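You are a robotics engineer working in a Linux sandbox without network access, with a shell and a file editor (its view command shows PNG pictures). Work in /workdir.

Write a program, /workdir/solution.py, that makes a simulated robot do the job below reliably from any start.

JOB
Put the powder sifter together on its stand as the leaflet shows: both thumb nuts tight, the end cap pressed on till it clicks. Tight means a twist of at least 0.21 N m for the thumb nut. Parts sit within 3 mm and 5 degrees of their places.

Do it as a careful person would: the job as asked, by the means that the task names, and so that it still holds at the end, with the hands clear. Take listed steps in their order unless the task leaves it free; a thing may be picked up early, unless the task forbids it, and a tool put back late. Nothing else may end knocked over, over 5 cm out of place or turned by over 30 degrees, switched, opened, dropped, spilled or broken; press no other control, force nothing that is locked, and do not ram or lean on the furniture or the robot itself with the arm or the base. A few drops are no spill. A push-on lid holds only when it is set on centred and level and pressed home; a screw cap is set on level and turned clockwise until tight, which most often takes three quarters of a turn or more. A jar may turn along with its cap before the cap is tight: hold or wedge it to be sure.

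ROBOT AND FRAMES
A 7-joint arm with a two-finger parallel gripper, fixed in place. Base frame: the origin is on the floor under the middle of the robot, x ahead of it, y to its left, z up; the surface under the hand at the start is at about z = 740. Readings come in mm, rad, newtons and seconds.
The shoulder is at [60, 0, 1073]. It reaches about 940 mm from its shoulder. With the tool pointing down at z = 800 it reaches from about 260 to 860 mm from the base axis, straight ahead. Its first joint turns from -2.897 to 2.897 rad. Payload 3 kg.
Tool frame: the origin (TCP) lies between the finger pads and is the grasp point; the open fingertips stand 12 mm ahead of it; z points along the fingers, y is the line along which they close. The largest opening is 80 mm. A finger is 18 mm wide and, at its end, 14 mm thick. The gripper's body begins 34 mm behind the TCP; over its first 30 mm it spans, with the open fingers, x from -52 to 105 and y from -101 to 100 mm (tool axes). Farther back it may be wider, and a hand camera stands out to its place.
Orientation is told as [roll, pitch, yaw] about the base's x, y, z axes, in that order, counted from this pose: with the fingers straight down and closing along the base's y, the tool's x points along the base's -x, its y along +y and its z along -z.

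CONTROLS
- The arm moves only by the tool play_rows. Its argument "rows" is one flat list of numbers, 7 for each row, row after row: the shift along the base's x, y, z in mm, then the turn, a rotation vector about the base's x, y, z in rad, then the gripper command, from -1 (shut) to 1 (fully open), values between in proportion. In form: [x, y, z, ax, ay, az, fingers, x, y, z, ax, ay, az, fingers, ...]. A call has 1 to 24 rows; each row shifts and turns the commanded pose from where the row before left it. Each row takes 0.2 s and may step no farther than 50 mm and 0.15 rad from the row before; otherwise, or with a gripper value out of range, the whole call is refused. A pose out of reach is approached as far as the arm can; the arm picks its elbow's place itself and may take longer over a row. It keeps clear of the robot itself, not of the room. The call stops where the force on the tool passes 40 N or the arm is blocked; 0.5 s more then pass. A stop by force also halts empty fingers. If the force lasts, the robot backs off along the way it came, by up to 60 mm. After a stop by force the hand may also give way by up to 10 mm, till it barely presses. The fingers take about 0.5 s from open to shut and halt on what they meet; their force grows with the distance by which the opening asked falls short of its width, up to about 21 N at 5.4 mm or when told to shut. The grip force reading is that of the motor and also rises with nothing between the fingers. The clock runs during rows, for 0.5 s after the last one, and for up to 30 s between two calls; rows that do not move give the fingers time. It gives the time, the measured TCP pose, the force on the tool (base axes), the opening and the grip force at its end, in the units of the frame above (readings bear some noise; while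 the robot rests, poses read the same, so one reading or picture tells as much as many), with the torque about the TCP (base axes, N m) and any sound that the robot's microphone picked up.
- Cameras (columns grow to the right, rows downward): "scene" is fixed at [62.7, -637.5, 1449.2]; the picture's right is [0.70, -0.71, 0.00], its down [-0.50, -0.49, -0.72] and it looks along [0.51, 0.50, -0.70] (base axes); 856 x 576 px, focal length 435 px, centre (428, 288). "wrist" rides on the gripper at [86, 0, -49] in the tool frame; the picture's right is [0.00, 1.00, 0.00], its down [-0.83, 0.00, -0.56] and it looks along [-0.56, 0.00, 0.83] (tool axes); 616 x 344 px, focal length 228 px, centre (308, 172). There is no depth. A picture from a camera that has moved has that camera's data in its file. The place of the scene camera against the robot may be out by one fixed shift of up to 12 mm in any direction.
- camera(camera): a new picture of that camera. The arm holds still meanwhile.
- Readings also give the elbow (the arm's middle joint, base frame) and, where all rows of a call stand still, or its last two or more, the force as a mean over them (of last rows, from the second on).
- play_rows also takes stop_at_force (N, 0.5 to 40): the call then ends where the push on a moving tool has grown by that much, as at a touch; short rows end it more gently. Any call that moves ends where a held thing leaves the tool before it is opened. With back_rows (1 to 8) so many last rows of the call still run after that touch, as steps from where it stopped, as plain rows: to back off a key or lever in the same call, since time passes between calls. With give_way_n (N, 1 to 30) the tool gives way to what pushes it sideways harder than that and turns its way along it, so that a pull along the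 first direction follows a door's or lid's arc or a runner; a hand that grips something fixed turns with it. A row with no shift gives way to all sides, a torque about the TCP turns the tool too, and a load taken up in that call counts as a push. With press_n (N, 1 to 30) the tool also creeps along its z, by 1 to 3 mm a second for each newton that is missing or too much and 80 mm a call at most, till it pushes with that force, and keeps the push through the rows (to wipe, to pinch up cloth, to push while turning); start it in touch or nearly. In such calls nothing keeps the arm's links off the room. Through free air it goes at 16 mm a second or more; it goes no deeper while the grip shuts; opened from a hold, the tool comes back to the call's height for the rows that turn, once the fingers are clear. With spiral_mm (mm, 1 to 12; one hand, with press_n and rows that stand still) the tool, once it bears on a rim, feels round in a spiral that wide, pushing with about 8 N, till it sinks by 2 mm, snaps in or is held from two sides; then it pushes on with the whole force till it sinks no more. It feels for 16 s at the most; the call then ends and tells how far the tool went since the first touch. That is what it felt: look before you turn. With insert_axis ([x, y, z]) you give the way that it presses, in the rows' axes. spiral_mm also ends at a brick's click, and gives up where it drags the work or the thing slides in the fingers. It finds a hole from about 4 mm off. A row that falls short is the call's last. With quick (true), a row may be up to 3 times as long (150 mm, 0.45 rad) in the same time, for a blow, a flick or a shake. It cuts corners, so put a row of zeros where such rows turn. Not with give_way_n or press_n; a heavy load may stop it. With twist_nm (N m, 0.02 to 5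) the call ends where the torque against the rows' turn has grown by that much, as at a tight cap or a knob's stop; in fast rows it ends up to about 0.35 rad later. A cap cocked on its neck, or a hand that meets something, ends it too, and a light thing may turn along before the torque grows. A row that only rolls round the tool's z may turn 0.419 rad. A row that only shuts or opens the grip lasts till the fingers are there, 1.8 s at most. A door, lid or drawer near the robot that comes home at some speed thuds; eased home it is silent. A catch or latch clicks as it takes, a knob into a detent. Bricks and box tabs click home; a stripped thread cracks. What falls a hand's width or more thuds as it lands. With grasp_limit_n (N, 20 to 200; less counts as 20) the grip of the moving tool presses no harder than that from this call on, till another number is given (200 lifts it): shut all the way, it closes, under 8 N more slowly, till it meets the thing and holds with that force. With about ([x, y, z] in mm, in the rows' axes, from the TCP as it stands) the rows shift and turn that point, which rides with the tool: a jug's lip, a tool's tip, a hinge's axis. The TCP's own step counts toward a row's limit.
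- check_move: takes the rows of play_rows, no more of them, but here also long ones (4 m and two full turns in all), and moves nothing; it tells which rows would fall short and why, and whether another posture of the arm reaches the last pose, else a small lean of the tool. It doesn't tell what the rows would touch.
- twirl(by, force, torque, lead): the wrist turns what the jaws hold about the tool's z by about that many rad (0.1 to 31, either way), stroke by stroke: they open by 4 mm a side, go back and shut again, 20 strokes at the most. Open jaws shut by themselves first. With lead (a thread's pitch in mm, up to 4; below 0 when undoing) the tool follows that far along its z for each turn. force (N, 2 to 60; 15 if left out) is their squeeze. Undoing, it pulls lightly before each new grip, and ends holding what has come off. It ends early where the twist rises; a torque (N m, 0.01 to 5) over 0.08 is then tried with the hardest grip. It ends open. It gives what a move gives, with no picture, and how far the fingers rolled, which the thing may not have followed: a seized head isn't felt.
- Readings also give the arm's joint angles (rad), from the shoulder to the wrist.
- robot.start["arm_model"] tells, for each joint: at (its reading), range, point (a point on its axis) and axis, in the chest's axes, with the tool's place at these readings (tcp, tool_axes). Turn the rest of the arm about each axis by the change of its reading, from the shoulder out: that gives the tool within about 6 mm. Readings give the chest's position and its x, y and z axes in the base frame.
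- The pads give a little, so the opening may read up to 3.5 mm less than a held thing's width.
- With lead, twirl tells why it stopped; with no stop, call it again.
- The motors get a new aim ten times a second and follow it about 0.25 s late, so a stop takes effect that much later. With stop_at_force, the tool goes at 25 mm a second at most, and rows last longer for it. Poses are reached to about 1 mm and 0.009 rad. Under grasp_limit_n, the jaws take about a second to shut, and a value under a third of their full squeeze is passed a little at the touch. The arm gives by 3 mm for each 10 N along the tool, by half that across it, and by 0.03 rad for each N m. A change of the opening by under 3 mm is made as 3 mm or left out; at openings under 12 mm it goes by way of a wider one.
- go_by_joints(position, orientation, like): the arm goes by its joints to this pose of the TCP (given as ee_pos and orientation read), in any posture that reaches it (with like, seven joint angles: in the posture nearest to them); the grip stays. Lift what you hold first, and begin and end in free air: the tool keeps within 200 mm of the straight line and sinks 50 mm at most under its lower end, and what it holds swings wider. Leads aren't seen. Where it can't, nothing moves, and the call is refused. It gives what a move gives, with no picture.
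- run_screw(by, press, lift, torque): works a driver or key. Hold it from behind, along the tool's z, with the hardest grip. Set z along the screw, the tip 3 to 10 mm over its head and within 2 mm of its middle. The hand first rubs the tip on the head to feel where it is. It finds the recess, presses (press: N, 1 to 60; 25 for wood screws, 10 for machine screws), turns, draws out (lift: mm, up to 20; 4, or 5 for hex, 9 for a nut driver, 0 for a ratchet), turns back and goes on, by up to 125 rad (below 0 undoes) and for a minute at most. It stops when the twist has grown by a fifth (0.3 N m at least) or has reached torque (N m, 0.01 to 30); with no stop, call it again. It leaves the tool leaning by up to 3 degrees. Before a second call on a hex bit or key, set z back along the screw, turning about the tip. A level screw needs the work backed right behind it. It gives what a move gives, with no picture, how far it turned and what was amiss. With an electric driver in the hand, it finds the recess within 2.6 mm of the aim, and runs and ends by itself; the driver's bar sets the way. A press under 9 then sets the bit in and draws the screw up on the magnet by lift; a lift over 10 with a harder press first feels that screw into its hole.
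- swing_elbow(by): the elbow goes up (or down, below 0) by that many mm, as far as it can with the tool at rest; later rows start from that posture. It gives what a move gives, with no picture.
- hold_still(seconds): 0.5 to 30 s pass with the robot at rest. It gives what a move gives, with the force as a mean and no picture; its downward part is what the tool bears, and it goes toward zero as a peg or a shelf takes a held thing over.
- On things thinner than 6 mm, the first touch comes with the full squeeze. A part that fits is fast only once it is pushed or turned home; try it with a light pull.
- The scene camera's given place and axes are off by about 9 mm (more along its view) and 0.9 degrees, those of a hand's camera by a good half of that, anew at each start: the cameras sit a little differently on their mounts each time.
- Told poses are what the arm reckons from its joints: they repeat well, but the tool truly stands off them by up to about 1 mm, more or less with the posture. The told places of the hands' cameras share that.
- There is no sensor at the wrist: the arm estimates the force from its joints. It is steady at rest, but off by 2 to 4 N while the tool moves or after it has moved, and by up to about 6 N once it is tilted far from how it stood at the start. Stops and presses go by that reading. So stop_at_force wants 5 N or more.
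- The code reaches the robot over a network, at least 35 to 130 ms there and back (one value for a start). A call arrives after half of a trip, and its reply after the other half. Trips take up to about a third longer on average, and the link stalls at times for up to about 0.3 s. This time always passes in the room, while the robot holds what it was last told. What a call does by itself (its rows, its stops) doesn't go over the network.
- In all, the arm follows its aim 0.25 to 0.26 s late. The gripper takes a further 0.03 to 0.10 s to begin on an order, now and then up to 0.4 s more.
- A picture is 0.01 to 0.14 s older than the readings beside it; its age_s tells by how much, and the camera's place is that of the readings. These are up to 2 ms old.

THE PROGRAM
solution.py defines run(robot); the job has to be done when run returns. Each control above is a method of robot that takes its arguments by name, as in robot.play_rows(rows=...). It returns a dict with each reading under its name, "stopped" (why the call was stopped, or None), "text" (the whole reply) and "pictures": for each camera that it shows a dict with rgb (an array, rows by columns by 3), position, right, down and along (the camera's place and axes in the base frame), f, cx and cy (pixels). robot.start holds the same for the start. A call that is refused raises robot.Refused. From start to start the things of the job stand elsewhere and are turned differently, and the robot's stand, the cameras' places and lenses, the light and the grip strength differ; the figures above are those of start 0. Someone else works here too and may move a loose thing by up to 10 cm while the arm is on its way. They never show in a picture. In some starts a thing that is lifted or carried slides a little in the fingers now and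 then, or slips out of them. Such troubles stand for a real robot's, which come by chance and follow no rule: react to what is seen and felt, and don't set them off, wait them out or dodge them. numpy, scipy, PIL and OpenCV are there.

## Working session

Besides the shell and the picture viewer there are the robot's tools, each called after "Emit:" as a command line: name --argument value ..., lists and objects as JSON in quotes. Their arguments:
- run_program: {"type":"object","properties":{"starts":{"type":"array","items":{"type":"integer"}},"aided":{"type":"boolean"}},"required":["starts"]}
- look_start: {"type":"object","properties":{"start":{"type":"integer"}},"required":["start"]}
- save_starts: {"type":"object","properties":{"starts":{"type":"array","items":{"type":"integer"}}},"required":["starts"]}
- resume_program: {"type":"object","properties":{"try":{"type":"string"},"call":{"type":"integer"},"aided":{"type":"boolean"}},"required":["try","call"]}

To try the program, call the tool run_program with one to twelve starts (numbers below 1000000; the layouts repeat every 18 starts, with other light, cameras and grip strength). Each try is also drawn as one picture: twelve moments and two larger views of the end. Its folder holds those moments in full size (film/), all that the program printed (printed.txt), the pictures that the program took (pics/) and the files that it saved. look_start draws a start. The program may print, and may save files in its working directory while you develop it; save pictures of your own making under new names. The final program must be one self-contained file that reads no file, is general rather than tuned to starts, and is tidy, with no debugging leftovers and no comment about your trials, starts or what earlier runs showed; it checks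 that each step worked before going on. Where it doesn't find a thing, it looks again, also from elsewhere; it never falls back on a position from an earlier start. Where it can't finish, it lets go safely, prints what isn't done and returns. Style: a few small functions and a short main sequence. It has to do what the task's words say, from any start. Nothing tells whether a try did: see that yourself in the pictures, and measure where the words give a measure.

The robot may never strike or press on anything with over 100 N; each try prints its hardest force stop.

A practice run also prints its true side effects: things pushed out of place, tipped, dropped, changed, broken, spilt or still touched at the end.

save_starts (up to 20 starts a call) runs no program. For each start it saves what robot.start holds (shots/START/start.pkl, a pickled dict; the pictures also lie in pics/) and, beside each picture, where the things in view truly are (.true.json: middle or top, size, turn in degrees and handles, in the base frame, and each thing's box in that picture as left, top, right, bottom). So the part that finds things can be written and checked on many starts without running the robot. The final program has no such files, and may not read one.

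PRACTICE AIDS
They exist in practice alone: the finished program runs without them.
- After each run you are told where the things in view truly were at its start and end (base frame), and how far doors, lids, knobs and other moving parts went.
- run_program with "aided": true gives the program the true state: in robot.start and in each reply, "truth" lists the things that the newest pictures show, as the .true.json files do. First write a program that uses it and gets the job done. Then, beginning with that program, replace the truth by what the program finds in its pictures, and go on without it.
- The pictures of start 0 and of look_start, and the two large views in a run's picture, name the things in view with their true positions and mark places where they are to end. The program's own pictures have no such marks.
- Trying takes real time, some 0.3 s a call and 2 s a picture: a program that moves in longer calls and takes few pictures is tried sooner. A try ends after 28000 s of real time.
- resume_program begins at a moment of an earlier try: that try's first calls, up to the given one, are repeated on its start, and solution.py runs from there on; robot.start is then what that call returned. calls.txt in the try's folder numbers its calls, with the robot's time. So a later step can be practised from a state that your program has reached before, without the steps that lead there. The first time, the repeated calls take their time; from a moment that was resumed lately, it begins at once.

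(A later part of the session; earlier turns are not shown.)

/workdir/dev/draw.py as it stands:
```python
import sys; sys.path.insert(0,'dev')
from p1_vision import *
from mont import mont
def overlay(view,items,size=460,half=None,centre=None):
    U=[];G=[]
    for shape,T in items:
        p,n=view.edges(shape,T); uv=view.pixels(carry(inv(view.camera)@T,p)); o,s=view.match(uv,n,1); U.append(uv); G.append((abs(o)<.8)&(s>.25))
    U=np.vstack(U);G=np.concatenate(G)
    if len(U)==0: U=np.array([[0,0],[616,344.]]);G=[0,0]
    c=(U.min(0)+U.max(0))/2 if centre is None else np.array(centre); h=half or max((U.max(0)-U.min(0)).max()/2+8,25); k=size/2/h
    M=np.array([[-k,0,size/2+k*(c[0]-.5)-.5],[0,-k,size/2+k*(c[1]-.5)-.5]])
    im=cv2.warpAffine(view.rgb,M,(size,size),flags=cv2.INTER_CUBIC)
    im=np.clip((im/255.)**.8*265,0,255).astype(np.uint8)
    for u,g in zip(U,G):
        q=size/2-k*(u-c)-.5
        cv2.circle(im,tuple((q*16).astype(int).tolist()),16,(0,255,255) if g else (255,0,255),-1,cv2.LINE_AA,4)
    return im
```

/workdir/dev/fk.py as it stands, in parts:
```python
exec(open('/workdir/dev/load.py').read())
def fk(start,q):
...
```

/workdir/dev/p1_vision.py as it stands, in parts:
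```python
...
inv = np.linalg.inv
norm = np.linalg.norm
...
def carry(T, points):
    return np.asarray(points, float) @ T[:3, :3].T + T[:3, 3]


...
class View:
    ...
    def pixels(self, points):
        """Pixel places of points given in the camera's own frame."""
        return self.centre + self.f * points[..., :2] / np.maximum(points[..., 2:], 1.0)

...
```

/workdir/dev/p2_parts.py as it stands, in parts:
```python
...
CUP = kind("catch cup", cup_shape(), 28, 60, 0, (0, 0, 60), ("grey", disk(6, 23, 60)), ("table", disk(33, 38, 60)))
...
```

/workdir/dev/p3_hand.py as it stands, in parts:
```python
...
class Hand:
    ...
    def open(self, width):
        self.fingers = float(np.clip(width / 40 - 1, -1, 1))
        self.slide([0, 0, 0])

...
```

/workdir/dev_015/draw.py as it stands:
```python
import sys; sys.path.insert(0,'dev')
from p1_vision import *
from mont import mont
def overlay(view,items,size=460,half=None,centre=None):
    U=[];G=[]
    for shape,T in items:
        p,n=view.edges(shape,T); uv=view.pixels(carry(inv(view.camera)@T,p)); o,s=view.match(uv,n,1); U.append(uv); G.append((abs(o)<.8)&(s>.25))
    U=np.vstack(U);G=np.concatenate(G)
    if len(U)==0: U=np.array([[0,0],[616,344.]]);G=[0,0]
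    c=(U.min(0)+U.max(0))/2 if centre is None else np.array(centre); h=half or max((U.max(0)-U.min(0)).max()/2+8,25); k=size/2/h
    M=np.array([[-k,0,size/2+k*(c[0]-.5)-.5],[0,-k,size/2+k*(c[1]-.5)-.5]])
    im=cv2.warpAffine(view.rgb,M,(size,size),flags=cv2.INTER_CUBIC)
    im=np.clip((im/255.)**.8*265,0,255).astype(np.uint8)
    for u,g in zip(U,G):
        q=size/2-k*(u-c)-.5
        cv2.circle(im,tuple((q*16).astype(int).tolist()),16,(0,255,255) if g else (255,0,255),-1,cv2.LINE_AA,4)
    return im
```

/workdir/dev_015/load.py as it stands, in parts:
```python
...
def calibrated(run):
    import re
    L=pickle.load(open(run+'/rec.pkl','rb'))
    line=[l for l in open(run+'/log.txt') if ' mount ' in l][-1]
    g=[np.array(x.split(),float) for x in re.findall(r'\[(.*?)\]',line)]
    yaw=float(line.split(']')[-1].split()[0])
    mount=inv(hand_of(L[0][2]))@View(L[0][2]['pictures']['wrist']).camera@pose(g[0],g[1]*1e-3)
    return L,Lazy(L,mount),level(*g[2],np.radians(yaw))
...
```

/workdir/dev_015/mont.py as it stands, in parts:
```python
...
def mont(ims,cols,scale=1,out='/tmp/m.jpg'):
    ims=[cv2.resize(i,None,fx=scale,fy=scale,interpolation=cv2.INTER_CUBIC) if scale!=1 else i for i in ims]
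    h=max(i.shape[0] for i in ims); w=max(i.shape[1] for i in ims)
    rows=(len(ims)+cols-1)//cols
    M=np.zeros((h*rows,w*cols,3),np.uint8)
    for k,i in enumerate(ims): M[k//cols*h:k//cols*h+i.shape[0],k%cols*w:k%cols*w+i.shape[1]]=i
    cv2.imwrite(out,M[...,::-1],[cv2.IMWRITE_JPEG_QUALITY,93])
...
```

```bash
cd /workdir && cat > /tmp/v.py <<'E'
exec(open('/workdir/dev/load.py').read())
ims=[]
def add(v,t,tag):
    uv=v.pixels(carry(inv(v.camera),t['centre'])); d=norm(t['centre']-v.camera[:3,3]); h=int(50*228/d)
    im=cv2.resize(cv2.getRectSubPix(v.rgb,(2*h,2*h),tuple(map(float,uv))),(200,200),interpolation=cv2.INTER_CUBIC)[::-1,::-1].copy()
    cv2.putText(im,tag,(3,14),0,.5,(255,255,0),1); ims.append(im)
L,D,stand=calibrated('runs/017_start85')
for c in D:
    if 84<c<104:
        t=[u for u in L[c][2]['truth'] if u['name']==CUP.name]
        if t: add(D[c],t[0],f"{c} {t[0]['tilt']}")
ims=ims[:8]
for s in (61,62,63,64,65,68,69,71):
    L,D,stand=calibrated(f'runs/015_start{s}'); n=0
    for c in D:
        t=[u for u in L[c][2]['truth'] if u['name']==CUP.name]
        if t and c>22 and 100<norm(t[0]['centre']-D[c].camera[:3,3])<260 and n<2: add(D[c],t[0],f"{s} {c} {t[0]['tilt']}"); n+=1
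        if n==2: break
mont(ims,8)
E
python3 /tmp/v.py
```

```text
(no output)
```

View /tmp/m.jpg

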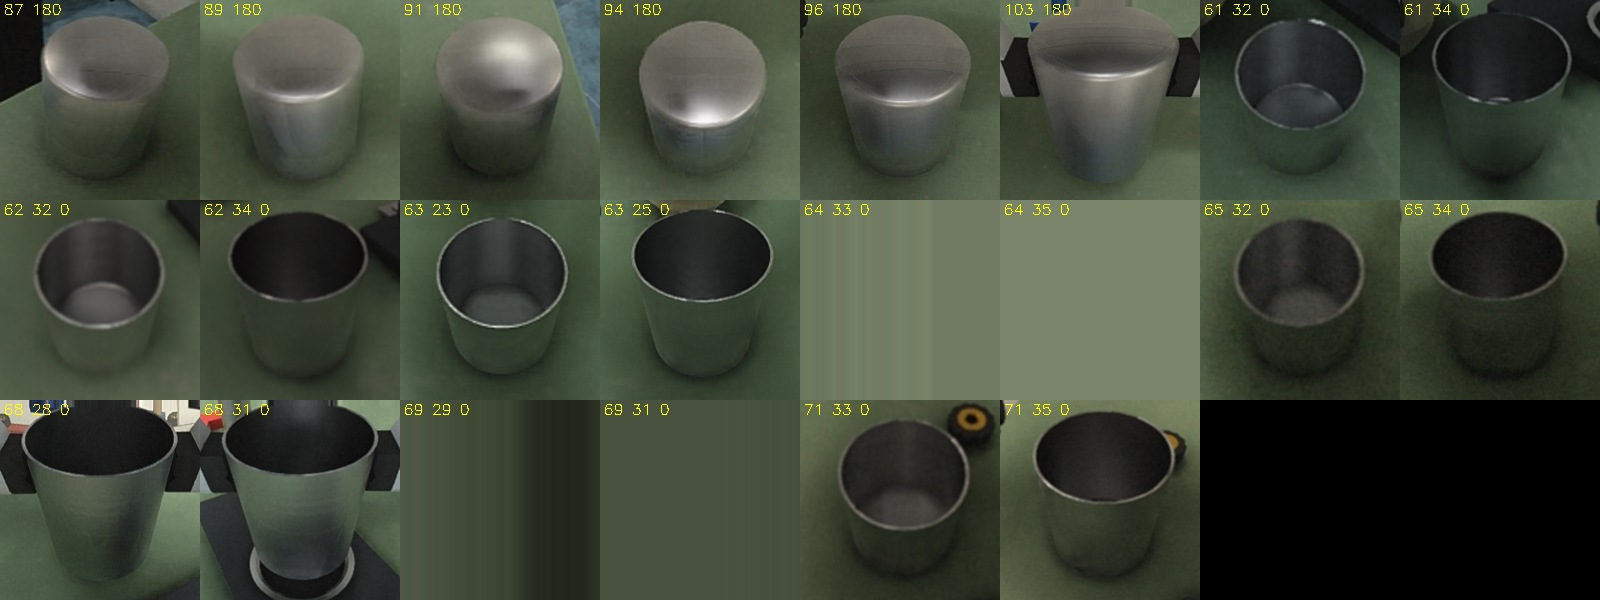

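```bash
cd /workdir; ls dev; wc -l dev/p*.py; cat dev/build.sh; cat dev/p1_vision.py
```

```text
ba.py
base.py
build.sh
calls.py
col.py
crop.py
dims.py
dims2.py
dims3.py
draw.py
fallen.py
fk.py
geo.py
held.py
layouts.pkl
load.py
mont.py
p1_vision.py
p2_parts.py
p3_hand.py
p4_calib.py
p5_job.py
plan_test.py
rec.py
rsum.sh
stat.py
sum.sh
t_det.py
tip.sh
x_drop.py
x_quick.py
x_step.py
x_survey.py
x_tip.py
x_twirl.py
  275 dev/p1_vision.py
  253 dev/p2_parts.py
  182 dev/p3_hand.py
   80 dev/p4_calib.py
  638 dev/p5_job.py
   31 dev/plan_test.py
 1459 total
#!/bin/bash
cd /workdir; cat dev/p[0-9]_*.py "$@" > solution.py
"""Assembles the powder sifter on its stand.

Every part has a small edge model. The models are fitted to the hand camera's pictures to calibrate
that camera, to find a part on the table, to see how it sits in the fingers and to check its seat.
Lengths are in mm, angles in rad; a pose is a 4 x 4 matrix.
"""
from contextlib import suppress
from itertools import product
from types import SimpleNamespace

import cv2
import numpy as np
from scipy.optimize import least_squares
from scipy.spatial.transform import Rotation

# ---------------------------------------------------------------- poses

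UP = np.array([0.0, 0.0, 1.0])
inv = np.linalg.inv
norm = np.linalg.norm


def pose(at=(0, 0, 0), turn=(0, 0, 0)):
    T = np.eye(4)
    T[:3, :3] = Rotation.from_rotvec(np.array(turn, float)).as_matrix()
    T[:3, 3] = at
    return T


def level(x=0.0, y=0.0, z=0.0, yaw=0.0):
    return pose((x, y, z), (0, 0, yaw))


def carry(T, points):
    return np.asarray(points, float) @ T[:3, :3].T + T[:3, 3]


def turn_of(T):
    return Rotation.from_matrix(T[:3, :3]).as_rotvec()


def yaw_of(T):
    return np.arctan2(T[1, 0], T[0, 0])


def lean_of(T):
    return np.arccos(np.clip(T[2, 2], -1, 1))


def wrap(angle, period=2 * np.pi):
    return (angle + period / 2) % period - period / 2


# ---------------------------------------------------------------- edge models

class Shape:
    """The edges that can be seen on a thing, and the surfaces that may hide them."""

    def __init__(self, spacing=2.0):
        self.spacing = spacing
        self.points, self.tangents = np.zeros((0, 3)), np.zeros((0, 3))
        self.cones, self.flanks, self.boxes = [], [], []

    def count(self, length):
        return max(2, int(round(length / self.spacing)))

    def add(self, points, tangents):
        self.points = np.vstack([self.points, points])
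        self.tangents = np.vstack([self.tangents, np.broadcast_to(tangents, points.shape)])
        return self

    def segment(self, a, b):
        a, b = np.array(a, float), np.array(b, float)
        n = self.count(norm(b - a))
        return a + np.outer((np.arange(n) + 0.5) / n, b - a), np.tile((b - a) / norm(b - a), (n, 1))

    def line(self, *corners):
        for a, b in zip(corners, corners[1:]):
            self.add(*self.segment(a, b))
        return self

    def ring(self, r, z, x=0.0, arc=(0, 2 * np.pi)):
        n = max(12, self.count(r * (arc[1] - arc[0])))
        a = arc[0] + (arc[1] - arc[0]) * (np.arange(n) + 0.5) / n
        return self.add(np.c_[x + r * np.cos(a), r * np.sin(a), np.full(n, z)], np.c_[-np.sin(a), np.cos(a), 0 * a])

    def lathe(self, profile, rings=(), flanks=(), x=0.0):
        """A turned solid; rings and flanks number the corners and the sides of its profile that show."""
        sides = [(x, *a, *b) for a, b in zip(profile, profile[1:])]
        self.cones += sides
        self.flanks += [sides[i] for i in flanks]
        for i in rings:
            self.ring(*profile[i], x)
        return self

    def box(self, low, high, edges=True):
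        self.boxes.append((np.array(low, float), np.array(high, float)))
        (x0, y0, z0), (x1, y1, z1) = low, high
        corners = [(x0, y0), (x1, y0), (x1, y1), (x0, y1)] if edges else []
        for a, b in zip(corners, corners[1:] + corners[:1]):
            self.line((*b, z0), (*a, z0), (*a, z1), (*b, z1))
        return self

    def outline(self, eye):
        """Points and tangents of all edges as seen from eye, hidden ones included."""
        found = [(self.points, self.tangents)]
        for x, r0, z0, r1, z1 in self.flanks:
            cos = (r0 + (r1 - r0) / (z1 - z0) * (eye[2] - z0)) / max(np.hypot(eye[0] - x, eye[1]), 1e-6)
            for side in (-1, 1) if abs(cos) < 0.97 else ():
                a = np.arctan2(eye[1], eye[0] - x) + side * np.arccos(cos)
                ends = [(x + r * np.cos(a), r * np.sin(a), z) for r, z in ((r0 + 0.01, z0), (r1 + 0.01, z1))]
                found.append(self.segment(*ends))
        return np.vstack([f[0] for f in found]), np.vstack([f[1] for f in found])

    def cloud(self):
        """Points on the edges and all round the flanks."""
        eyes = [(500 * np.cos(a), 500 * np.sin(a), 0) for a in np.arange(6) * np.pi / 6]
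        points = np.vstack([self.outline(eye)[0] for eye in eyes])
        return points[np.unique(np.round(points / 4), axis=0, return_index=True)[1]]

    def hides(self, points, eye):
        """Which points this shape hides from eye."""
        d = eye - points
        d = d / norm(d, axis=1)[:, None] + 1e-9
        hidden = np.zeros(len(points), bool)
        for low, high in self.boxes:
            t0, t1 = (low + 0.05 - points) / d, (high - 0.05 - points) / d
            leave = np.maximum(t0, t1).min(1)
            hidden |= (np.minimum(t0, t1).max(1) < leave) & (leave > 0.3)
        for x, r0, z0, r1, z1 in self.cones:
            p = points - (x, 0, z0)
            if z0 == z1:
                t = -p[:, 2] / d[:, 2]
                r = norm(p[:, :2] + t[:, None] * d[:, :2], axis=1)
                hidden |= (t > 0.3) & (r > min(r0, r1)) & (r < max(r0, r1))
                continue
            k = (r1 - r0) / (z1 - z0)
            r = r0 + k * p[:, 2]
            a = (d[:, :2] ** 2).sum(1) - (k * d[:, 2]) ** 2
            b = (p[:, :2] * d[:, :2]).sum(1) - r * k * d[:, 2]
            square = b * b - a * ((p[:, :2] ** 2).sum(1) - r * r)
            for sign in (-1, 1):
                t = (-b + sign * np.sqrt(np.abs(square))) / a
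                along = (p[:, 2] + t * d[:, 2]) / (z1 - z0)
                hidden |= (square > 0) & (t > 0.3) & (along > 0) & (along < 1)
        return hidden


# ---------------------------------------------------------------- pictures and model fitting

# Colours as ranges of log(red / green), log(blue / green) and log(brightness), each less the table's own.
COLOURS = {
    "table": ((-0.05, -0.07, -0.8), (0.03, 0.06, 0.6)),
    "red": ((0.6, -0.2, -1.2), (1.8, 0.3, 0.5)),
    "blue": ((-0.6, 0.45, -1.2), (-0.1, 1.1, 0.5)),
    "yellow": ((0.28, -1.6, -0.3), (0.55, -0.6, 0.8)),
    "wood": ((0.32, -0.35, -0.6), (0.52, -0.08, 0.6)),
    "brass": ((0.24, -0.7, -0.8), (0.5, -0.15, 0.7)),
    "beige": ((0.18, -0.08, -1.2), (0.3, 0.07, 0.7)),
    "grey": ((0.1, 0.14, -1.8), (0.2, 0.28, 0.9)),
    "black": ((0.04, 0.12, -3.0), (0.22, 0.4, -0.15)),
}


def sample(image, uv):
    """The image at the pixel places uv (..., 2), interpolated."""
    flat = (uv.reshape(-1, 2) - 0.5).astype(np.float32)
    grid = np.resize(flat, (len(flat) // 1000 + 1, 1000, 2)) if len(flat) else np.zeros((1, 1, 2), np.float32)
    values = cv2.remap(image, grid, None, cv2.INTER_LINEAR)
    return values.reshape(-1, *image.shape[2:])[:len(flat)].reshape(uv.shape[:-1] + image.shape[2:])


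class View:
    """A picture, the camera's pose, and the things (shape, pose) that may stand in the way."""

    def __init__(self, picture):
        self.rgb = np.asarray(picture["rgb"])
        self.f, self.centre = picture["f"], np.array([picture["cx"], picture["cy"]])
        axes = Rotation.from_matrix(np.c_[picture["right"], picture["down"], picture["along"]])
        self.camera, self.screens = pose(picture["position"], axes.as_rotvec()), []
        gain = 125 / max(np.percentile(self.rgb, 60), 20)
        self.smooth = cv2.GaussianBlur(self.rgb.astype(np.float32) * np.float32(gain), (0, 0), 0.6)
        gx, gy = (cv2.Sobel(self.smooth, -1, *d, scale=1 / 8) for d in ((1, 0), (0, 1)))
        xx, yy, xy = (gx * gx).sum(2), (gy * gy).sum(2), (gx * gy).sum(2)
        self.grain = np.dstack([xx - yy, 2 * xy]) / (xx + yy + 40)[..., None]
        logs = np.log(cv2.GaussianBlur(self.rgb.astype(np.float32), (0, 0), 0.6) + 6)
        tint = np.dstack([logs[..., 0] - logs[..., 1], logs[..., 2] - logs[..., 1], logs.mean(2)])
        green = (tint[..., 0] < -0.07) & (tint[..., 1] < -0.1) & (tint[..., 0] > -0.4)
        self.tint = tint - np.median(tint[green] if green.any() else tint.reshape(-1, 3), axis=0)

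    def colour(self, name):
        """How well each pixel has that colour, from 0 to 1."""
        low, high = np.array(COLOURS[name], np.float32)
        off = np.maximum(np.maximum(low - self.tint, self.tint - high), 0) / np.array([0.04, 0.05, 0.15], np.float32)
        return np.exp(-0.5 * (off ** 2).sum(2))

    def pixels(self, points):
        """Pixel places of points given in the camera's own frame."""
        return self.centre + self.f * points[..., :2] / np.maximum(points[..., 2:], 1.0)

    def inside(self, uv, margin=3):
        return np.all((uv > margin) & (uv < np.array(self.rgb.shape[1::-1]) - margin), axis=-1)

    def clear(self, points, own=None):
        """Which points (base frame) are in the picture and not behind a screen other than their own shape."""
        seen = self.inside(self.pixels(carry(inv(self.camera), points)))
        for shape, T in self.screens:
            if shape is not own:
                seen[seen] = ~shape.hides(carry(inv(T), points[seen]), carry(inv(T), self.camera[:3, 3]))
        return seen

    def edges(self, shape, T):
        """The edge points of a shape at pose T that should show, with their normals in the picture."""
        local = inv(self.camera) @ T
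        eye = inv(local)[:3, 3]
        points, tangents = shape.outline(eye)
        along = self.pixels(carry(local, points + 0.1 * tangents)) - self.pixels(carry(local, points))
        length = norm(along, axis=1)
        keep = self.clear(carry(T, points), shape) & ~shape.hides(points, eye)
        keep &= length > 0.025 * self.f / norm(points - eye, axis=1)
        return points[keep], along[keep][:, ::-1] * (1, -1) / length[keep, None]

    def match(self, uv, normals, reach):
        """Offset (px) along each normal to the likeliest edge of the picture, and that edge's strength (0 to 1)."""
        steps = np.arange(-np.ceil(reach * 3) - 3, np.ceil(reach * 3) + 3.5) / 2
        line = uv[:, None] + steps[:, None] * normals[:, None]
        aside = (normals[:, ::-1] * (1, -1))[:, None]
        profile = sum(sample(self.smooth, line + k * aside) for k in (-1, 0, 1)) / 3
        slope = norm(profile[:, 2:] - profile[:, :-2], axis=2)
        before, peak, after = slope[:, :-2], slope[:, 1:-1], slope[:, 2:]
        offset = steps[2:-2] + 0.25 * (before - after) / np.minimum(before - 2 * peak + after, -1e-6)
        strength = ((peak >= before) & (peak > after)) * peak ** 2 / (peak ** 2 + 50)
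        best = np.arange(len(uv)), np.argmax(strength * np.exp(-0.5 * (steps[2:-2] / reach) ** 2), axis=1)
        return np.where(strength[best] > 0, offset[best], 9.0), strength[best]


def refine(scene, x, spread, reaches=(3, 2, 1.5, 1, 1, 1), prior=None):
    """Fits the numbers x, known to within spread, so that the edges of scene(x) fall on the pictures' edges.

    scene(x) lists (view, shape, pose). Returns x, the share of the edges that was found, and x's scatter.
    """
    x, spread = np.array(x, float), np.array(spread, float)
    prior = x.copy() if prior is None else prior
    for reach in reaches:
        items = scene(x)
        nudged = [scene(x + step) for step in np.diag(spread * 1e-3)]
        hessian, pull, found = np.eye(len(x)), (prior - x) / spread, [np.zeros(0)]
        for i, (view, shape, T) in enumerate(items):
            points, normals = view.edges(shape, T)
            uv = view.pixels(carry(inv(view.camera) @ T, points))
            offset, strength = view.match(uv, normals, reach)
            moved = [view.pixels(carry(inv(view.camera) @ other[i][2], points)) - uv for other in nudged]
            slopes = (np.array(moved) * normals).sum(2) * 1e3
            weight = 2 * strength / (1 + (offset / (0.6 * reach)) ** 2) ** 2
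            hessian += (slopes * weight) @ slopes.T
            pull += slopes @ (weight * offset)
            found.append((np.abs(offset) < 0.8) & (strength > 0.25))
        x += spread * np.linalg.solve(hessian, pull)
    found = np.concatenate(found)
    return x, found.sum() / max(len(found), 30), spread * np.sqrt(np.diag(inv(hessian)))


def likeness(views, shape, poses, blur):
    """How well the shape's edges run along the pictures' edges, for each of many like poses."""
    total, count = np.zeros(len(poses)), np.zeros(len(poses))
    for view in views:
        points, normals = view.edges(shape, poses[len(poses) // 2])
        thin = slice(None, None, len(points) // 150 + 1)
        points, normals = points[thin], normals[thin]
        local = inv(view.camera) @ poses
        uv = view.pixels(points @ local[:, :3, :3].transpose(0, 2, 1) + local[:, None, :3, 3])
        wanted = np.c_[normals[:, 0] ** 2 - normals[:, 1] ** 2, 2 * normals[:, 0] * normals[:, 1]]
        total += (sample(cv2.GaussianBlur(view.grain, (0, 0), blur), uv) * wanted).sum((1, 2))
        count += np.maximum(view.inside(uv, 0).sum(1), 0.7 * len(points))
    return total / np.maximum(count, 30)
```

```bash
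cd /workdir; cat dev/p2_parts.py
```

```text
# ---------------------------------------------------------------- the parts (origin: middle of the underside)

TABLE_Z, POST_X, STUD_TOP = 740.0, 80.0, 192.0


def stand_shape():
    shape = Shape(3.0).box((-99.5, -49.5, 0), (99.5, 49.5, 11.5))
    shape.lathe([(34.3, 12), (34.3, 18), (30.3, 18), (28.6, 15), (28.6, 12)], rings=(1, 2, 3))
    post = [(9.4, 12), (9.4, 105), (6.5, 105), (6.5, 164.4), (3.9, 164.4), (3.9, 191), (2.9, STUD_TOP), (0, STUD_TOP)]
    for x in (-POST_X, POST_X):
        shape.lathe(post, rings=(1, 3, 6), flanks=(0, 2, 4), x=x)
    return shape


def cradle_shape():
    shape = Shape().lathe([(37.4, 0), (47, 0), (47, 12), (37.7, 12), (36.7, 10.9), (36.7, 1)], rings=(0, 3, 4))
    for side in (-1, 1):
        shape.box((66 * side - 27, -11.7, 0.4), (66 * side + 27, 11.7, 11.6), edges=False).ring(7.4, 11.6, POST_X * side)
        for z, rounded in ((0, 0.4), (12, 11.6)):
            shape.ring(47, z, arc=np.pi / 2 * side + np.array([-1.31, 1.31]))
            shape.line(*[(x * side, y, rounded) for x, y in ((45.5, -11.7), (92.7, -11.7), (92.7, 11.7), (45.5, 11.7))])
    return shape


def cup_shape():
    return Shape().lathe([(0, 0), (27.5, 0), (27.5, 60), (26.1, 60), (26.1, 2), (0, 2)], rings=(1, 2, 3), flanks=(1,))


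def hopper_shape():
    profile = [(22.3, 0), (35.8, 15.6), (35.8, 29), (43.1, 29), (43.1, 72), (41, 72), (41, 32), (33.5, 32), (20, 0)]
    return Shape().lathe(profile, rings=(0, 1, 3, 4, 5), flanks=(0, 1, 3))


def disc_shape():
    profile = [(0, 0), (39, 0), (39, 5), (35, 5), (9, 5), (4, 5), (4, 36.6), (2.6, 38), (0, 38)]
    return Shape(1.5).lathe(profile, rings=(1, 2, 3, 4, 7), flanks=(5,))


def paddle_shape():
    shape = Shape(1.2).lathe([(8, 0), (8, 38.5), (5.1, 38.5), (5.1, 51.6), (0, 51.6)], rings=(0, 1, 3), flanks=(0, 2))
    shape.box((-36.9, -1.5, 1), (36.9, 1.5, 12.8)).box((-3.4, -3.4, 51.6), (3.4, 3.4, 63.7))
    return shape.lathe([(3, 63.7), (3, 71), (2, 72), (0, 72)], rings=(2,), flanks=(0,))


def bar_shape():
    shape = Shape(0.8).ring(4.6, 11.8, -POST_X).ring(4.6, 11.8, POST_X).ring(5.7, 11.8)
    shape.spacing = 3.0
    return shape.box((-93, -12, 0), (93, 12, 11.8))


def nut_shape():
    profile = [(8.5, 0), (8.5, 6.1), (14.4, 6.1), (13.6, 15.8), (8.7, 16), (7.4, 16), (4.1, 16), (4.1, 0)]
    return Shape(1.0).lathe(profile, rings=(0, 2, 3, 4, 5, 6), flanks=(0, 2))


def crank_shape():
    shape = Shape(1.2).box((-11, -10.9, 0), (53, 10.9, 11.6))
    shape.line(*[(x, y, 11.6) for x, y in ((4, 4), (-4, 4), (-4, -4), (4, -4), (4, 4))])
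    return shape.lathe([(7, 12), (8, 14), (8, 36), (5.7, 39), (0, 39)], flanks=(1,), x=42)


def cap_shape():
    return Shape(0.8).lathe([(3.3, 7), (3.3, 0), (9.1, 0), (9.1, 13), (5, 14.5), (0, 15)], rings=(1, 2, 3), flanks=(2,))


def disk(r0, r1, z, x=0.0):
    """Points spread over a level annulus."""
    r, a = np.meshgrid(np.linspace(r0, r1, 3), np.arange(24) * np.pi / 12)
    return np.c_[x + (r * np.cos(a)).ravel(), (r * np.sin(a)).ravel(), np.full(r.size, z)]


def strip(x0, x1, y0, y1, z):
    """Points spread over a level rectangle."""
    x, y = np.meshgrid(np.linspace(x0, x1, 24), np.linspace(y0, y1, 3))
    return np.c_[x.ravel(), y.ravel(), np.full(x.size, z)]


def sides(length, gap, z=0.0, x=0.0):
    """Points along both sides of a part that lies along x."""
    return np.vstack([strip(x - length / 2, x + length / 2, side * gap, side * (gap + 4), z)[::2] for side in (-1, 1)])


def kind(name, shape, radius, height, period, key, *patches, foot=0.0):
    """period: the turn after which it looks the same (0: round); key: a point in its first colour patch."""
    return SimpleNamespace(name=name, shape=shape, radius=radius, height=height, period=period,
                           cloud=shape.cloud(), key=np.array(key, float), patches=patches, foot=foot)


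STAND = kind("stand", stand_shape(), 112, STUD_TOP, np.pi, (0, 42, 12),
             ("black", sides(190, 40, 12)), ("black", disk(2, 18, 12)), ("table", sides(200, 64)),
             ("table", np.vstack([sides(12, 30, x=x) for x in (-118, 118)])))
CUP = kind("catch cup", cup_shape(), 28, 60, 0, (0, 0, 60), ("grey", disk(6, 23, 60)), ("table", disk(33, 38, 60)))
CRADLE = kind("hopper cradle", cradle_shape(), 94, 12, np.pi, (56, 0, 12), ("red", disk(40, 44, 12)),
              ("red", strip(50, 90, -9, 9, 12)), ("red", strip(-90, -50, -9, 9, 12)), ("table", disk(5, 22, 0)))
HOPPER = kind("sifter hopper", hopper_shape(), 43, 72, 0, (38, 0, 72),
              ("beige", disk(30, 41, 72)), ("table", disk(48, 54, 72)))
DISC = kind("sieve disc", disc_shape(), 39, 38, 0, (0, 0, 5), ("grey", disk(12, 37, 5)), ("table", disk(45, 50, 2)))
PADDLE = kind("sifter paddle", paddle_shape(), 42, 72, np.pi, (0, 0, 20),
              ("blue", strip(-34, 34, 0, 0, 8)), ("blue", disk(0, 3, 22)), ("wood", sides(50, 20)), foot=12.0)
BAR = kind("bridge bar", bar_shape(), 94, 12, np.pi, (12, 0, 12), ("red", strip(-90, -10, -8, 8, 12)),
           ("red", strip(10, 90, -8, 8, 12)), ("table", sides(170, 24, 4)))
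NUT = kind("thumb nut", nut_shape(), 15, 16, 0, (6, 0, 16),
           ("brass", disk(5, 6.5, 16)), ("black", disk(10.5, 12.5, 16)), ("table", disk(20, 24, 12)))
CRANK = kind("sifter crank", crank_shape(), 54, 39, 2 * np.pi, (12, 0, 12),
             ("blue", strip(-9, 26, -8, 8, 12)), ("wood", disk(0, 4, 32, 42)), ("table", sides(56, 20, 4, 20)))
BLOCK = kind("peg block", Shape().box((-30, -30, -12), (30, 30, 0)).lathe([(4, 0), (4, 16)], flanks=(0,)), 43, 16,
             np.pi / 2, (0, 0, 0), ("wood", sides(50, 20)))
CAP = kind("end cap", cap_shape(), 9, 15, 0, (0, 0, 13), ("yellow", disk(1, 7, 13)), ("table", disk(14, 18, 10)))


# ---------------------------------------------------------------- finding parts

def grid(*axes):
    return np.stack(np.meshgrid(*axes, indexing="ij"), -1).reshape(-1, len(axes))


def span(half, step):
    return np.arange(-round(half / step), round(half / step) + 1) * step


def levels(places):
    """Level poses for rows of x, y, z, yaw."""
    poses = np.tile(np.eye(4), (len(places), 1, 1))
    poses[:, :3, :3] = Rotation.from_rotvec(np.outer(places[:, 3], UP)).as_matrix()
    poses[:, :3, 3] = places[:, :3]
    return poses


def colour_match(view, part, poses):
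    """How well the picture has the part's colours, for each pose."""
    local = (inv(view.camera) @ poses).astype(np.float32)
    score = np.ones(len(poses))
    for colour, points in part.patches:
        alive = np.flatnonzero(score > 0.05)
        spots = points.astype(np.float32) @ local[alive, :3, :3].transpose(0, 2, 1) + local[alive, None, :3, 3]
        uv = view.pixels(spots)
        inside = view.inside(uv)
        score[alive] *= (sample(view.colour(colour), uv) * inside).sum(1) / np.maximum(inside.sum(1), 0.5 * len(points))
    return score


def candidates(view, part, around, reach, most):
    """Level poses near around (x, y, table height) at which the part's colours show, with their scores."""
    step = np.clip(part.radius / 12, 2, 5)
    spots = grid(span(reach, step), span(reach, step), [part.foot + part.key[2]]) + around
    spots = spots[sample(view.colour(part.patches[0][0]), view.pixels(carry(inv(view.camera), spots))) > 0.4]
    yaws = np.arange(0, 2 * np.pi, 1.6 * step / part.radius) if part.period else [0.0]
    spots = spots[::len(spots) * len(yaws) // 150000 + 1]
    if not len(spots):
        return []
    poses = levels(np.c_[np.repeat(spots, len(yaws), 0), np.tile(yaws, len(spots))]) @ pose(-part.key)
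    scores = np.concatenate([colour_match(view, part, chunk) for chunk in np.array_split(poses, len(poses) // 30000 + 1)])
    found = []
    while len(found) < most and scores.max() > 0.12:
        found.append((scores.max(), poses[scores.argmax()]))
        scores[norm(poses[:, :2, 3] - found[-1][1][:2, 3], axis=1) < min(1.5 * part.radius, 50)] = 0
    return found


def fit_level(views, part, T, reach=6.0, rise=0.3):
    """The level pose near T whose edges fit the pictures best, and the share of the edges that was found."""
    turn = 1.0 / part.radius if part.period else 0.0
    step = max(reach / 6, 0.5)
    yaws = span(reach, 1.5 * step) * turn if part.period else [0.0]
    poses = T @ levels(grid(span(reach, step), span(reach, step), [0.0], yaws))
    T = poses[likeness(views, part.shape, poses, 1.0).argmax()]
    if part is BAR:
        poses = T @ levels(grid(span(5 * reach, 0.7), [0.0], [0.0], [0.0]))
        T = poses[likeness(views, part.shape, poses, 1.0).argmax()]
    x, share, _ = refine(lambda x: [(view, part.shape, T @ level(*x)) for view in views],
                         np.zeros(4), (3, 3, rise, 3 * turn + 1e-6), (2, 1.5, 1, 1))
    return T @ level(*x), share


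def fit_free(views, part, T, spread, reaches=(3, 2, 1.5, 1, 1)):
    """The same for any pose near T; spread tells how far it may be off, as 3 shifts and 3 turns."""
    x, share, _ = refine(lambda x: [(view, part.shape, T @ pose(x[:3], x[3:])) for view in views], np.zeros(6), spread, reaches)
    return T @ pose(x[:3], x[3:]), share


def search(view, part, around, reach, most=4):
    """Where the picture shows the part standing on the table: (score, pose), best first."""
    found = []
    for colour, T in candidates(view, part, around, reach, most):
        T, share = fit_level([view], part, T)
        found.append((share * np.sqrt(min(colour, colour_match(view, part, T[None])[0])), T))
    return sorted(found, key=lambda f: -f[0])


# How a part may come to rest after a fall: roll and pitch in degrees, and its height over the table.
RESTS = {
    CUP.name: [(0, 0, 0), (90, 0, 0)],
    CRADLE.name: [(0, 0, 0), (0, 8, 0), (8, 0, 0)],
    HOPPER.name: [(roll, 0, 0) for roll in (0, 25, 50, 65, 90, 180)],
    DISC.name: [(0, 0, 0), (12, 0, 0), (138, 0, 0)],
    PADDLE.name: [(0, 0, 0), (0, 0, PADDLE.foot), (90, 0, 0), (98, 0, 0)],
    BAR.name: [(0, 0, 0), (0, 6, 0), (90, 0, 0)],
    NUT.name: [(roll, 0, 0) for roll in (0, 46, 90, 180)],
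    CRANK.name: [(0, 0, 0), (97, 0, 0), (-97, 0, 0), (0, 150, 0)],
    CAP.name: [(roll, 0, 0) for roll in (0, 90, 180)],
}
OPEN_ENDS = {CUP.name: CUP.height, CAP.name: 0}


def resting(part, T, height):
    """The pose, raised or lowered till the part's lowest point is at that height."""
    return pose((height - carry(T, part.cloud)[:, 2].min()) * UP) @ T


def hollowness(views, part, T):
    """How much darker the open end of the cup or the cap looks than its closed end."""
    total = 0.0
    for view in views:
        for z in (0, part.height):
            spots = carry(T, disk(0, part.radius / 5, z))
            sight = view.camera[:3, 3] - spots[0]
            facing = max(np.sign(z - 1) * sight @ T[:3, 2] / norm(sight), 0) * view.clear(spots).all()
            darkness = -0.7 - sample(view.tint, view.pixels(carry(inv(view.camera), spots)))[:, 2].mean()
            total += facing * darkness * (1 if z == OPEN_ENDS[part.name] else -1)
    return total


def fit_fallen(views, part, around):
    """The pose of a part that lies any way up near around (x, y, table height), and the share of its edges found."""
    masks = [cv2.GaussianBlur(view.colour(part.patches[0][0]) + 1 - view.colour("table"), (0, 0), 1.5) / 2 for view in views]
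    middle = part.cloud.mean(0)
    core = (middle + 0.93 * (part.cloud - middle))[::len(part.cloud) // 80 + 1]

    def filled(poses):
        local = [inv(view.camera) @ poses for view in views]
        return np.mean([sample(mask, view.pixels(core @ T[:, :3, :3].transpose(0, 2, 1) + T[:, None, :3, 3])).mean(1)
                        for view, mask, T in zip(views, masks, local)], axis=0)

    def best_near(T, reach, step, blur):
        poses = levels(grid(span(reach, step), span(reach, step), [0], [0])) @ T
        scores = likeness(views, part.shape, poses, blur) + 0.5 * filled(poses)
        return scores.max(), poses[scores.argmax()]

    rough, fitted = [], []
    for roll, pitch, lift in RESTS[part.name]:
        for yaw in np.arange(0, 2 * np.pi, min(5 / part.radius, 0.26)) if part.period or roll % 180 else [0]:
            T = level(*around, yaw) @ pose(turn=np.radians((roll, pitch, 0))) @ pose(-middle)
            rough.append(best_near(resting(part, T, around[2] + lift), 15 + part.radius / 5, 2.5, 2.0))
    for _, T in sorted(rough, key=lambda f: -f[0])[:16]:
        T, share = fit_free(views, part, best_near(T, 3, 1, 1.0)[1], (2, 2, 2, 0.05, 0.05, 0.05))
        count = sum(len(view.edges(part.shape, T)[0]) for view in views)
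        fitted.append(((share - 0.4) * count * filled(T[None])[0], T, share))
    _, T, share = max(fitted, key=lambda f: f[0])
    if part.name in OPEN_ENDS and abs(T[2, 2]) < 0.5 and hollowness(views, part, T) < 0:
        T = T @ pose((0, 0, part.height), (np.pi, 0, 0))
    return T, share
```

```bash
cd /workdir; cat dev/p3_hand.py; cat dev/p4_calib.py
```

```text
# ---------------------------------------------------------------- the hand
# The hand's frame sits at the TCP with z up the fingers, y along their closing line and the camera behind, at -x.

SHOULDER = np.array([60.0, 0.0, 1073.0])
CAMERA_AT = np.array([-86.0, 0.0, 49.0])
CAMERA_DIP = np.radians(56)


class Trouble(Exception):
    """Something did not work out."""


def bearing(at):
    return np.arctan2(at[1] - SHOULDER[1], at[0] - SHOULDER[0])


def twist_of(T):
    """The hand's yaw, counted from straight out, within the turn that the last joint can make."""
    return wrap(yaw_of(T) - bearing(T[:3, 3]) - np.pi / 4) + np.pi / 4


def stretch_of(T):
    """Distance from the shoulder to the wrist; the arm is straight at 719."""
    out = T[:3, 3] + 207 * T[:3, 2] - SHOULDER
    along = out @ T[:3, 2]
    return np.hypot(along, np.sqrt(out @ out - along ** 2) - 88)


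def arm_at(T):
    """With the elbow up: the wrist's place, its hinge, the way from it to the elbow, and how far the hinge is swivelled."""
    up, top = T[:3, 2], T[:3, 3] + 207 * T[:3, 2]
    out, left, _ = level(yaw=bearing(top))[:3, :3].T
    reach, stretch = top - 88 * out - SHOULDER, np.clip(stretch_of(T), 225, 715)
    rise = min(np.arccos((stretch ** 2 + 47600) / (786 * stretch)) + 0.21 - np.arctan2(reach[2], reach @ out), 1.4)
    forearm = np.sin(rise) * UP - np.cos(rise) * out
    hinge = np.cross(forearm, up) / norm(np.cross(forearm, up))
    return top + 88 * np.cross(up, hinge), hinge, forearm, np.arctan2(hinge @ np.cross(forearm, left), hinge @ left)


def reachable(T):
    _, hinge, _, swivel = arm_at(T)
    twist = twist_of(T) + wrap(np.arctan2(hinge @ T[:3, 0], hinge @ T[:3, 1]) - twist_of(T))
    return all(-1.92 < t < 3.48 for t in (twist, twist_of(T))) and abs(swivel) < 1.15 and 225 < stretch_of(T) < 708


def within_reach(T):
    """The pose, drawn towards or away from the robot if it is too far or too near."""
    out = np.r_[np.cos(bearing(T[:3, 3])), np.sin(bearing(T[:3, 3])), 0]
    for _ in range(100):
        if 230 < stretch_of(T) < 705:
            break
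        T = pose(out * 3 * np.sign(500 - stretch_of(T))) @ T
    return T


def raised(T, by):
    return pose(by * UP) @ T


def gaps(T, width, points):
    """How far the points and the table stay from the hand's fingertips, fingers, body, camera and neck, and from the wrist."""
    local = carry(inv(T), points)
    local[:, 1] = np.abs(local[:, 1])
    boxes = [((-10, width / 2, -12), (10, width / 2 + 15, 8)), ((-11, width / 2, 8), (11, width / 2 + 27, 34)),
             ((-26, -1, 34), (26, 102, 100)), ((-108, -1, 34), (53, 21, 100)), ((-48, -1, 100), (48, 100, 260))]
    found = []
    for (low, high), spare in zip(boxes, (8, 2, 2, 2, 2)):
        out = np.maximum(low - local, local - high)
        lowest = T[2, 3] - abs(T[2, 1]) * high[1] + np.minimum(T[2, :3] * low, T[2, :3] * high)[::2].sum()
        found.append((norm(np.maximum(out, 0), axis=1) + np.minimum(out.max(1), 0)).min(initial=lowest - TABLE_Z + spare))
    wrist, hinge, forearm, _ = arm_at(T)
    offset = points - wrist
    for way, first, last in ((hinge, -10, 85), (forearm, 0, 200)):
        offset -= np.outer(np.clip(offset @ way, first, last), way)
    return np.r_[found, norm(offset, axis=1).min(initial=149) - 50]


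def awkwardness(T, width, points):
    """A cost for holding the hand at T: it grows near the points and near the ends of the arm's range."""
    if not reachable(T):
        return np.inf
    short = np.maximum((7, 10, 16, 16, 16, 20) - gaps(T, width, points), 0)
    return (short ** 2).sum() + 3 * (twist_of(T) - 0.5) ** 2 + max(stretch_of(T) - 690, 0)


def looking_at(target, yaw, distance, dip=CAMERA_DIP):
    """The hand pose from which the camera looks at target, dip below the horizon."""
    T = level(yaw=yaw) @ pose(turn=(0, dip - CAMERA_DIP, 0))
    sight = np.array([np.cos(dip) * np.cos(yaw), np.cos(dip) * np.sin(yaw), -np.sin(dip)])
    return pose(target - distance * sight - T[:3, :3] @ CAMERA_AT) @ T


def finger_shape(width):
    shape = Shape()
    for side in (-1, 1):
        for thick, half, z0, z1 in ((16, 10.5, -13.5, 12), (30, 12, 8, 40)):
            y0, y1 = sorted((side * (width / 2 - 0.5), side * (width / 2 + thick)))
            shape.box((-half, y0, z0), (half, y1, z1), edges=False)
    return shape


class Hand:
    """Moves the gripper and takes pictures with its camera."""

    def __init__(self, robot):
        self.robot, self.reply = robot, robot.start
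        self.fingers, self.sounds = 1.0, ""
        self.mount = inv(self.pose) @ View(robot.start["pictures"]["wrist"]).camera

    @property
    def pose(self):
        return pose(self.reply["ee_pos"], Rotation.from_euler("xyz", self.reply["orientation"]).as_rotvec())

    @property
    def width(self):
        return self.reply["gripper_width"]

    @property
    def force(self):
        return np.array(self.reply["ft_force"])

    def call(self, name, **options):
        self.reply = getattr(self.robot, name)(**options)
        self.sounds += str(self.reply.get("heard", ""))
        return self.reply

    def play(self, steps, **options):
        """Plays rows of (shift, turn); returns why they were stopped, if they were."""
        for first in range(0, len(steps), 24):
            rows = [float(v) for step in steps[first:first + 24] for v in (*step, self.fingers)]
            if self.call("play_rows", rows=rows, **options)["stopped"]:
                return self.reply["stopped"]
        return None

    def steps(self, goals, stride):
        """Rows along straight lines through the goals that turn the wrist the way it can go."""
        def numbers(T):
            return np.r_[T[:3, 3], turn_of(level(yaw=-yaw_of(T)) @ T), twist_of(T)]

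        way = [self.pose]
        for goal in goals:
            a, b = numbers(way[-1]), numbers(goal)
            swing = wrap(yaw_of(goal) - yaw_of(way[-1]) - (b[6] - a[6])) + b[6] - a[6]
            count = int(max(norm(b[:3] - a[:3]) / stride, (abs(swing) + norm(b[3:6] - a[3:6])) / 0.135)) + 1
            yaw = yaw_of(way[-1])
            for share in np.arange(1, count + 1) / count:
                c = a + share * (b - a)
                way.append(level(*c[:3], yaw + share * swing) @ pose(turn=c[3:6]))
        return [np.r_[b[:3, 3] - a[:3, 3], turn_of(b @ inv(a))] for a, b in zip(way, way[1:])]

    def move(self, *goals, stride=45.0, **options):
        return self.play(self.steps(goals, stride), **options)

    def settle(self, goal, tries=5):
        """Moves to goal, and again while that may bring the hand closer."""
        for attempt in range(tries):
            self.move(goal, stride=20)
            if (norm((self.pose - goal)[:2, 3]) < 0.42 + 0.08 * attempt
                    and norm(turn_of(inv(goal) @ self.pose)) < 0.007 + 0.001 * attempt):
                break

    def slide(self, distances, **options):
        """Straight up (or down, below 0) in steps of these lengths."""
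        return self.play([np.r_[0, 0, distance, 0, 0, 0] for distance in distances], **options)

    def raise_elbow(self):
        """Brings the arm back into the upright plane through its shoulder, where gaps() takes it to be."""
        if abs(wrap(self.reply["joint angles"][6] + twist_of(self.pose))) > 0.12:
            self.call("swing_elbow", by=100)
            note("  elbow", self.reply["joint angles"], wrap(self.reply["joint angles"][6] + twist_of(self.pose)), self.reply["stopped"])

    def open(self, width):
        self.fingers = float(np.clip(width / 40 - 1, -1, 1))
        self.slide([0, 0, 0])

    def look(self, screens=()):
        view = View(self.robot.camera(camera="wrist")["pictures"]["wrist"])
        view.hand, view.camera = self.pose, self.pose @ self.mount
        view.screens = [(finger_shape(self.width), view.hand), *screens]
        return view


# ---------------------------------------------------------------- calibration on the stand

def sight_stand(view, guess):
    """Where a camera that is not yet calibrated sees the stand, or None."""
    for _, T in candidates(view, STAND, guess[:3, 3], 70, 1):
        T = T @ level(yaw=np.pi * (T[:3, 0] @ guess[:3, 0] < 0))
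        sight = (T[:3, 3] - view.camera[:3, 3]) / (view.camera[2, 3] - T[2, 3])
        for wide, deep, step in ((12, 20, 2.0), (3, 5, 0.8)):
            places = grid(span(wide, step), span(wide, step), span(deep, 2 * step), span(wide / 160, step / 120))
            places[:, :2] -= np.outer(places[:, 2], T[:2, :2].T @ sight[:2])
            poses = T @ levels(places)
            T = poses[likeness([view], STAND.shape, poses, 0.7 * step).argmax()]
        T, share = fit_free([view], STAND, T, (5, 5, 5, 0.02, 0.02, 0.02))
        if share > 0.45:
            return T
    return None


def solve_mount(sightings, guess):
    """How the camera sits off its told place, and the stand's pose, from (view, pose seen) pairs.

    The unknowns are 6 numbers for the camera, 4 for the stand and 6 for the small error of each hand pose.
    """
    marks = grid([-90, 90], [-40, 40], [10, 120])
    spread = np.r_[10, 10, 10, 0.015, 0.015, 0.015, 50, 50, 1.0, 0.2, np.tile(np.repeat([0.3, 0.0015], 3), len(sightings))]

    def seen(x):
        errors = x[10:].reshape(-1, 6)
        cameras = [view.hand @ pose(e[:3], e[3:]) @ inv(view.hand) @ view.camera @ pose(x[:3], x[3:6])
                   for (view, _), e in zip(sightings, errors)]
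        return [(view, STAND.shape, view.camera @ inv(camera) @ guess @ level(*x[6:10]))
                for (view, _), camera in zip(sightings, cameras)]

    def misfit(x):
        apart = [carry(T, marks) - carry(sighted, marks) for (_, _, T), (_, sighted) in zip(seen(x), sightings)]
        return np.r_[np.ravel(apart), x / spread]

    x = least_squares(misfit, 0 * spread, x_scale=spread, loss="soft_l1").x
    x, share, _ = refine(seen, x, spread, (2, 1.5, 1, 1, 1), 0 * x)
    return pose(x[:3], x[3:6]), guess @ level(*x[6:10]), share


def find_stand(hand):
    """A rough pose of the stand, its x axis to the robot's right."""
    views = [View(picture) for picture in hand.robot.start["pictures"].values()]
    start = hand.pose[:3, 3]
    for swing in (0.0, -0.7, -1.4, 0.7, None):
        found = [f for view in views for f in candidates(view, STAND, (0, 0, TABLE_Z), 900, 1)]
        score, T = max(found, key=lambda f: f[0], default=(0, None))
        if score > 0.5:
            return T @ level(yaw=np.pi * (np.sin(yaw_of(T) - bearing(T[:3, 3])) > 0))
        if swing is not None:
            yaw = bearing(start) + swing
            hand.move(level(SHOULDER[0] + 430 * np.cos(yaw), 430 * np.sin(yaw), 1080, yaw))
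            views = [hand.look()]
    raise Trouble("the stand is not to be seen")


def calibrate(hand, guess):
    """Looks at the stand from several sides, corrects the camera's mount and returns the stand's pose and the views."""
    out, sightings = yaw_of(guess) + np.pi / 2, []
    sides_seen = [(0, 290, 38), (-1.1, 300, 56), (0.5, 290, 85), (1.3, 300, 56), (2.8, 300, 56),
                  (2.0, 330, 56), (0.7, 330, 45), (-0.5, 330, 70)]
    for swing, distance, dip in sides_seen:
        hand.move(within_reach(looking_at(guess[:3, 3] + 70 * UP, out + swing, distance, np.radians(dip))))
        view = hand.look()
        seen = sight_stand(view, guess)
        if seen is not None:
            sightings.append((view, seen))
        if len(sightings) >= 5:
            error, stand, share = solve_mount(sightings, guess)
            note("mount", error[:3, 3], 1e3 * turn_of(error), stand[:3, 3], np.degrees(yaw_of(stand)), share)
            if share > 0.6:
                hand.mount = hand.mount @ error
                for view, _ in sightings:
                    view.camera = view.camera @ error
                return stand, [view for view, _ in sightings]
    raise Trouble("the hand camera could not be calibrated on the stand")
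```

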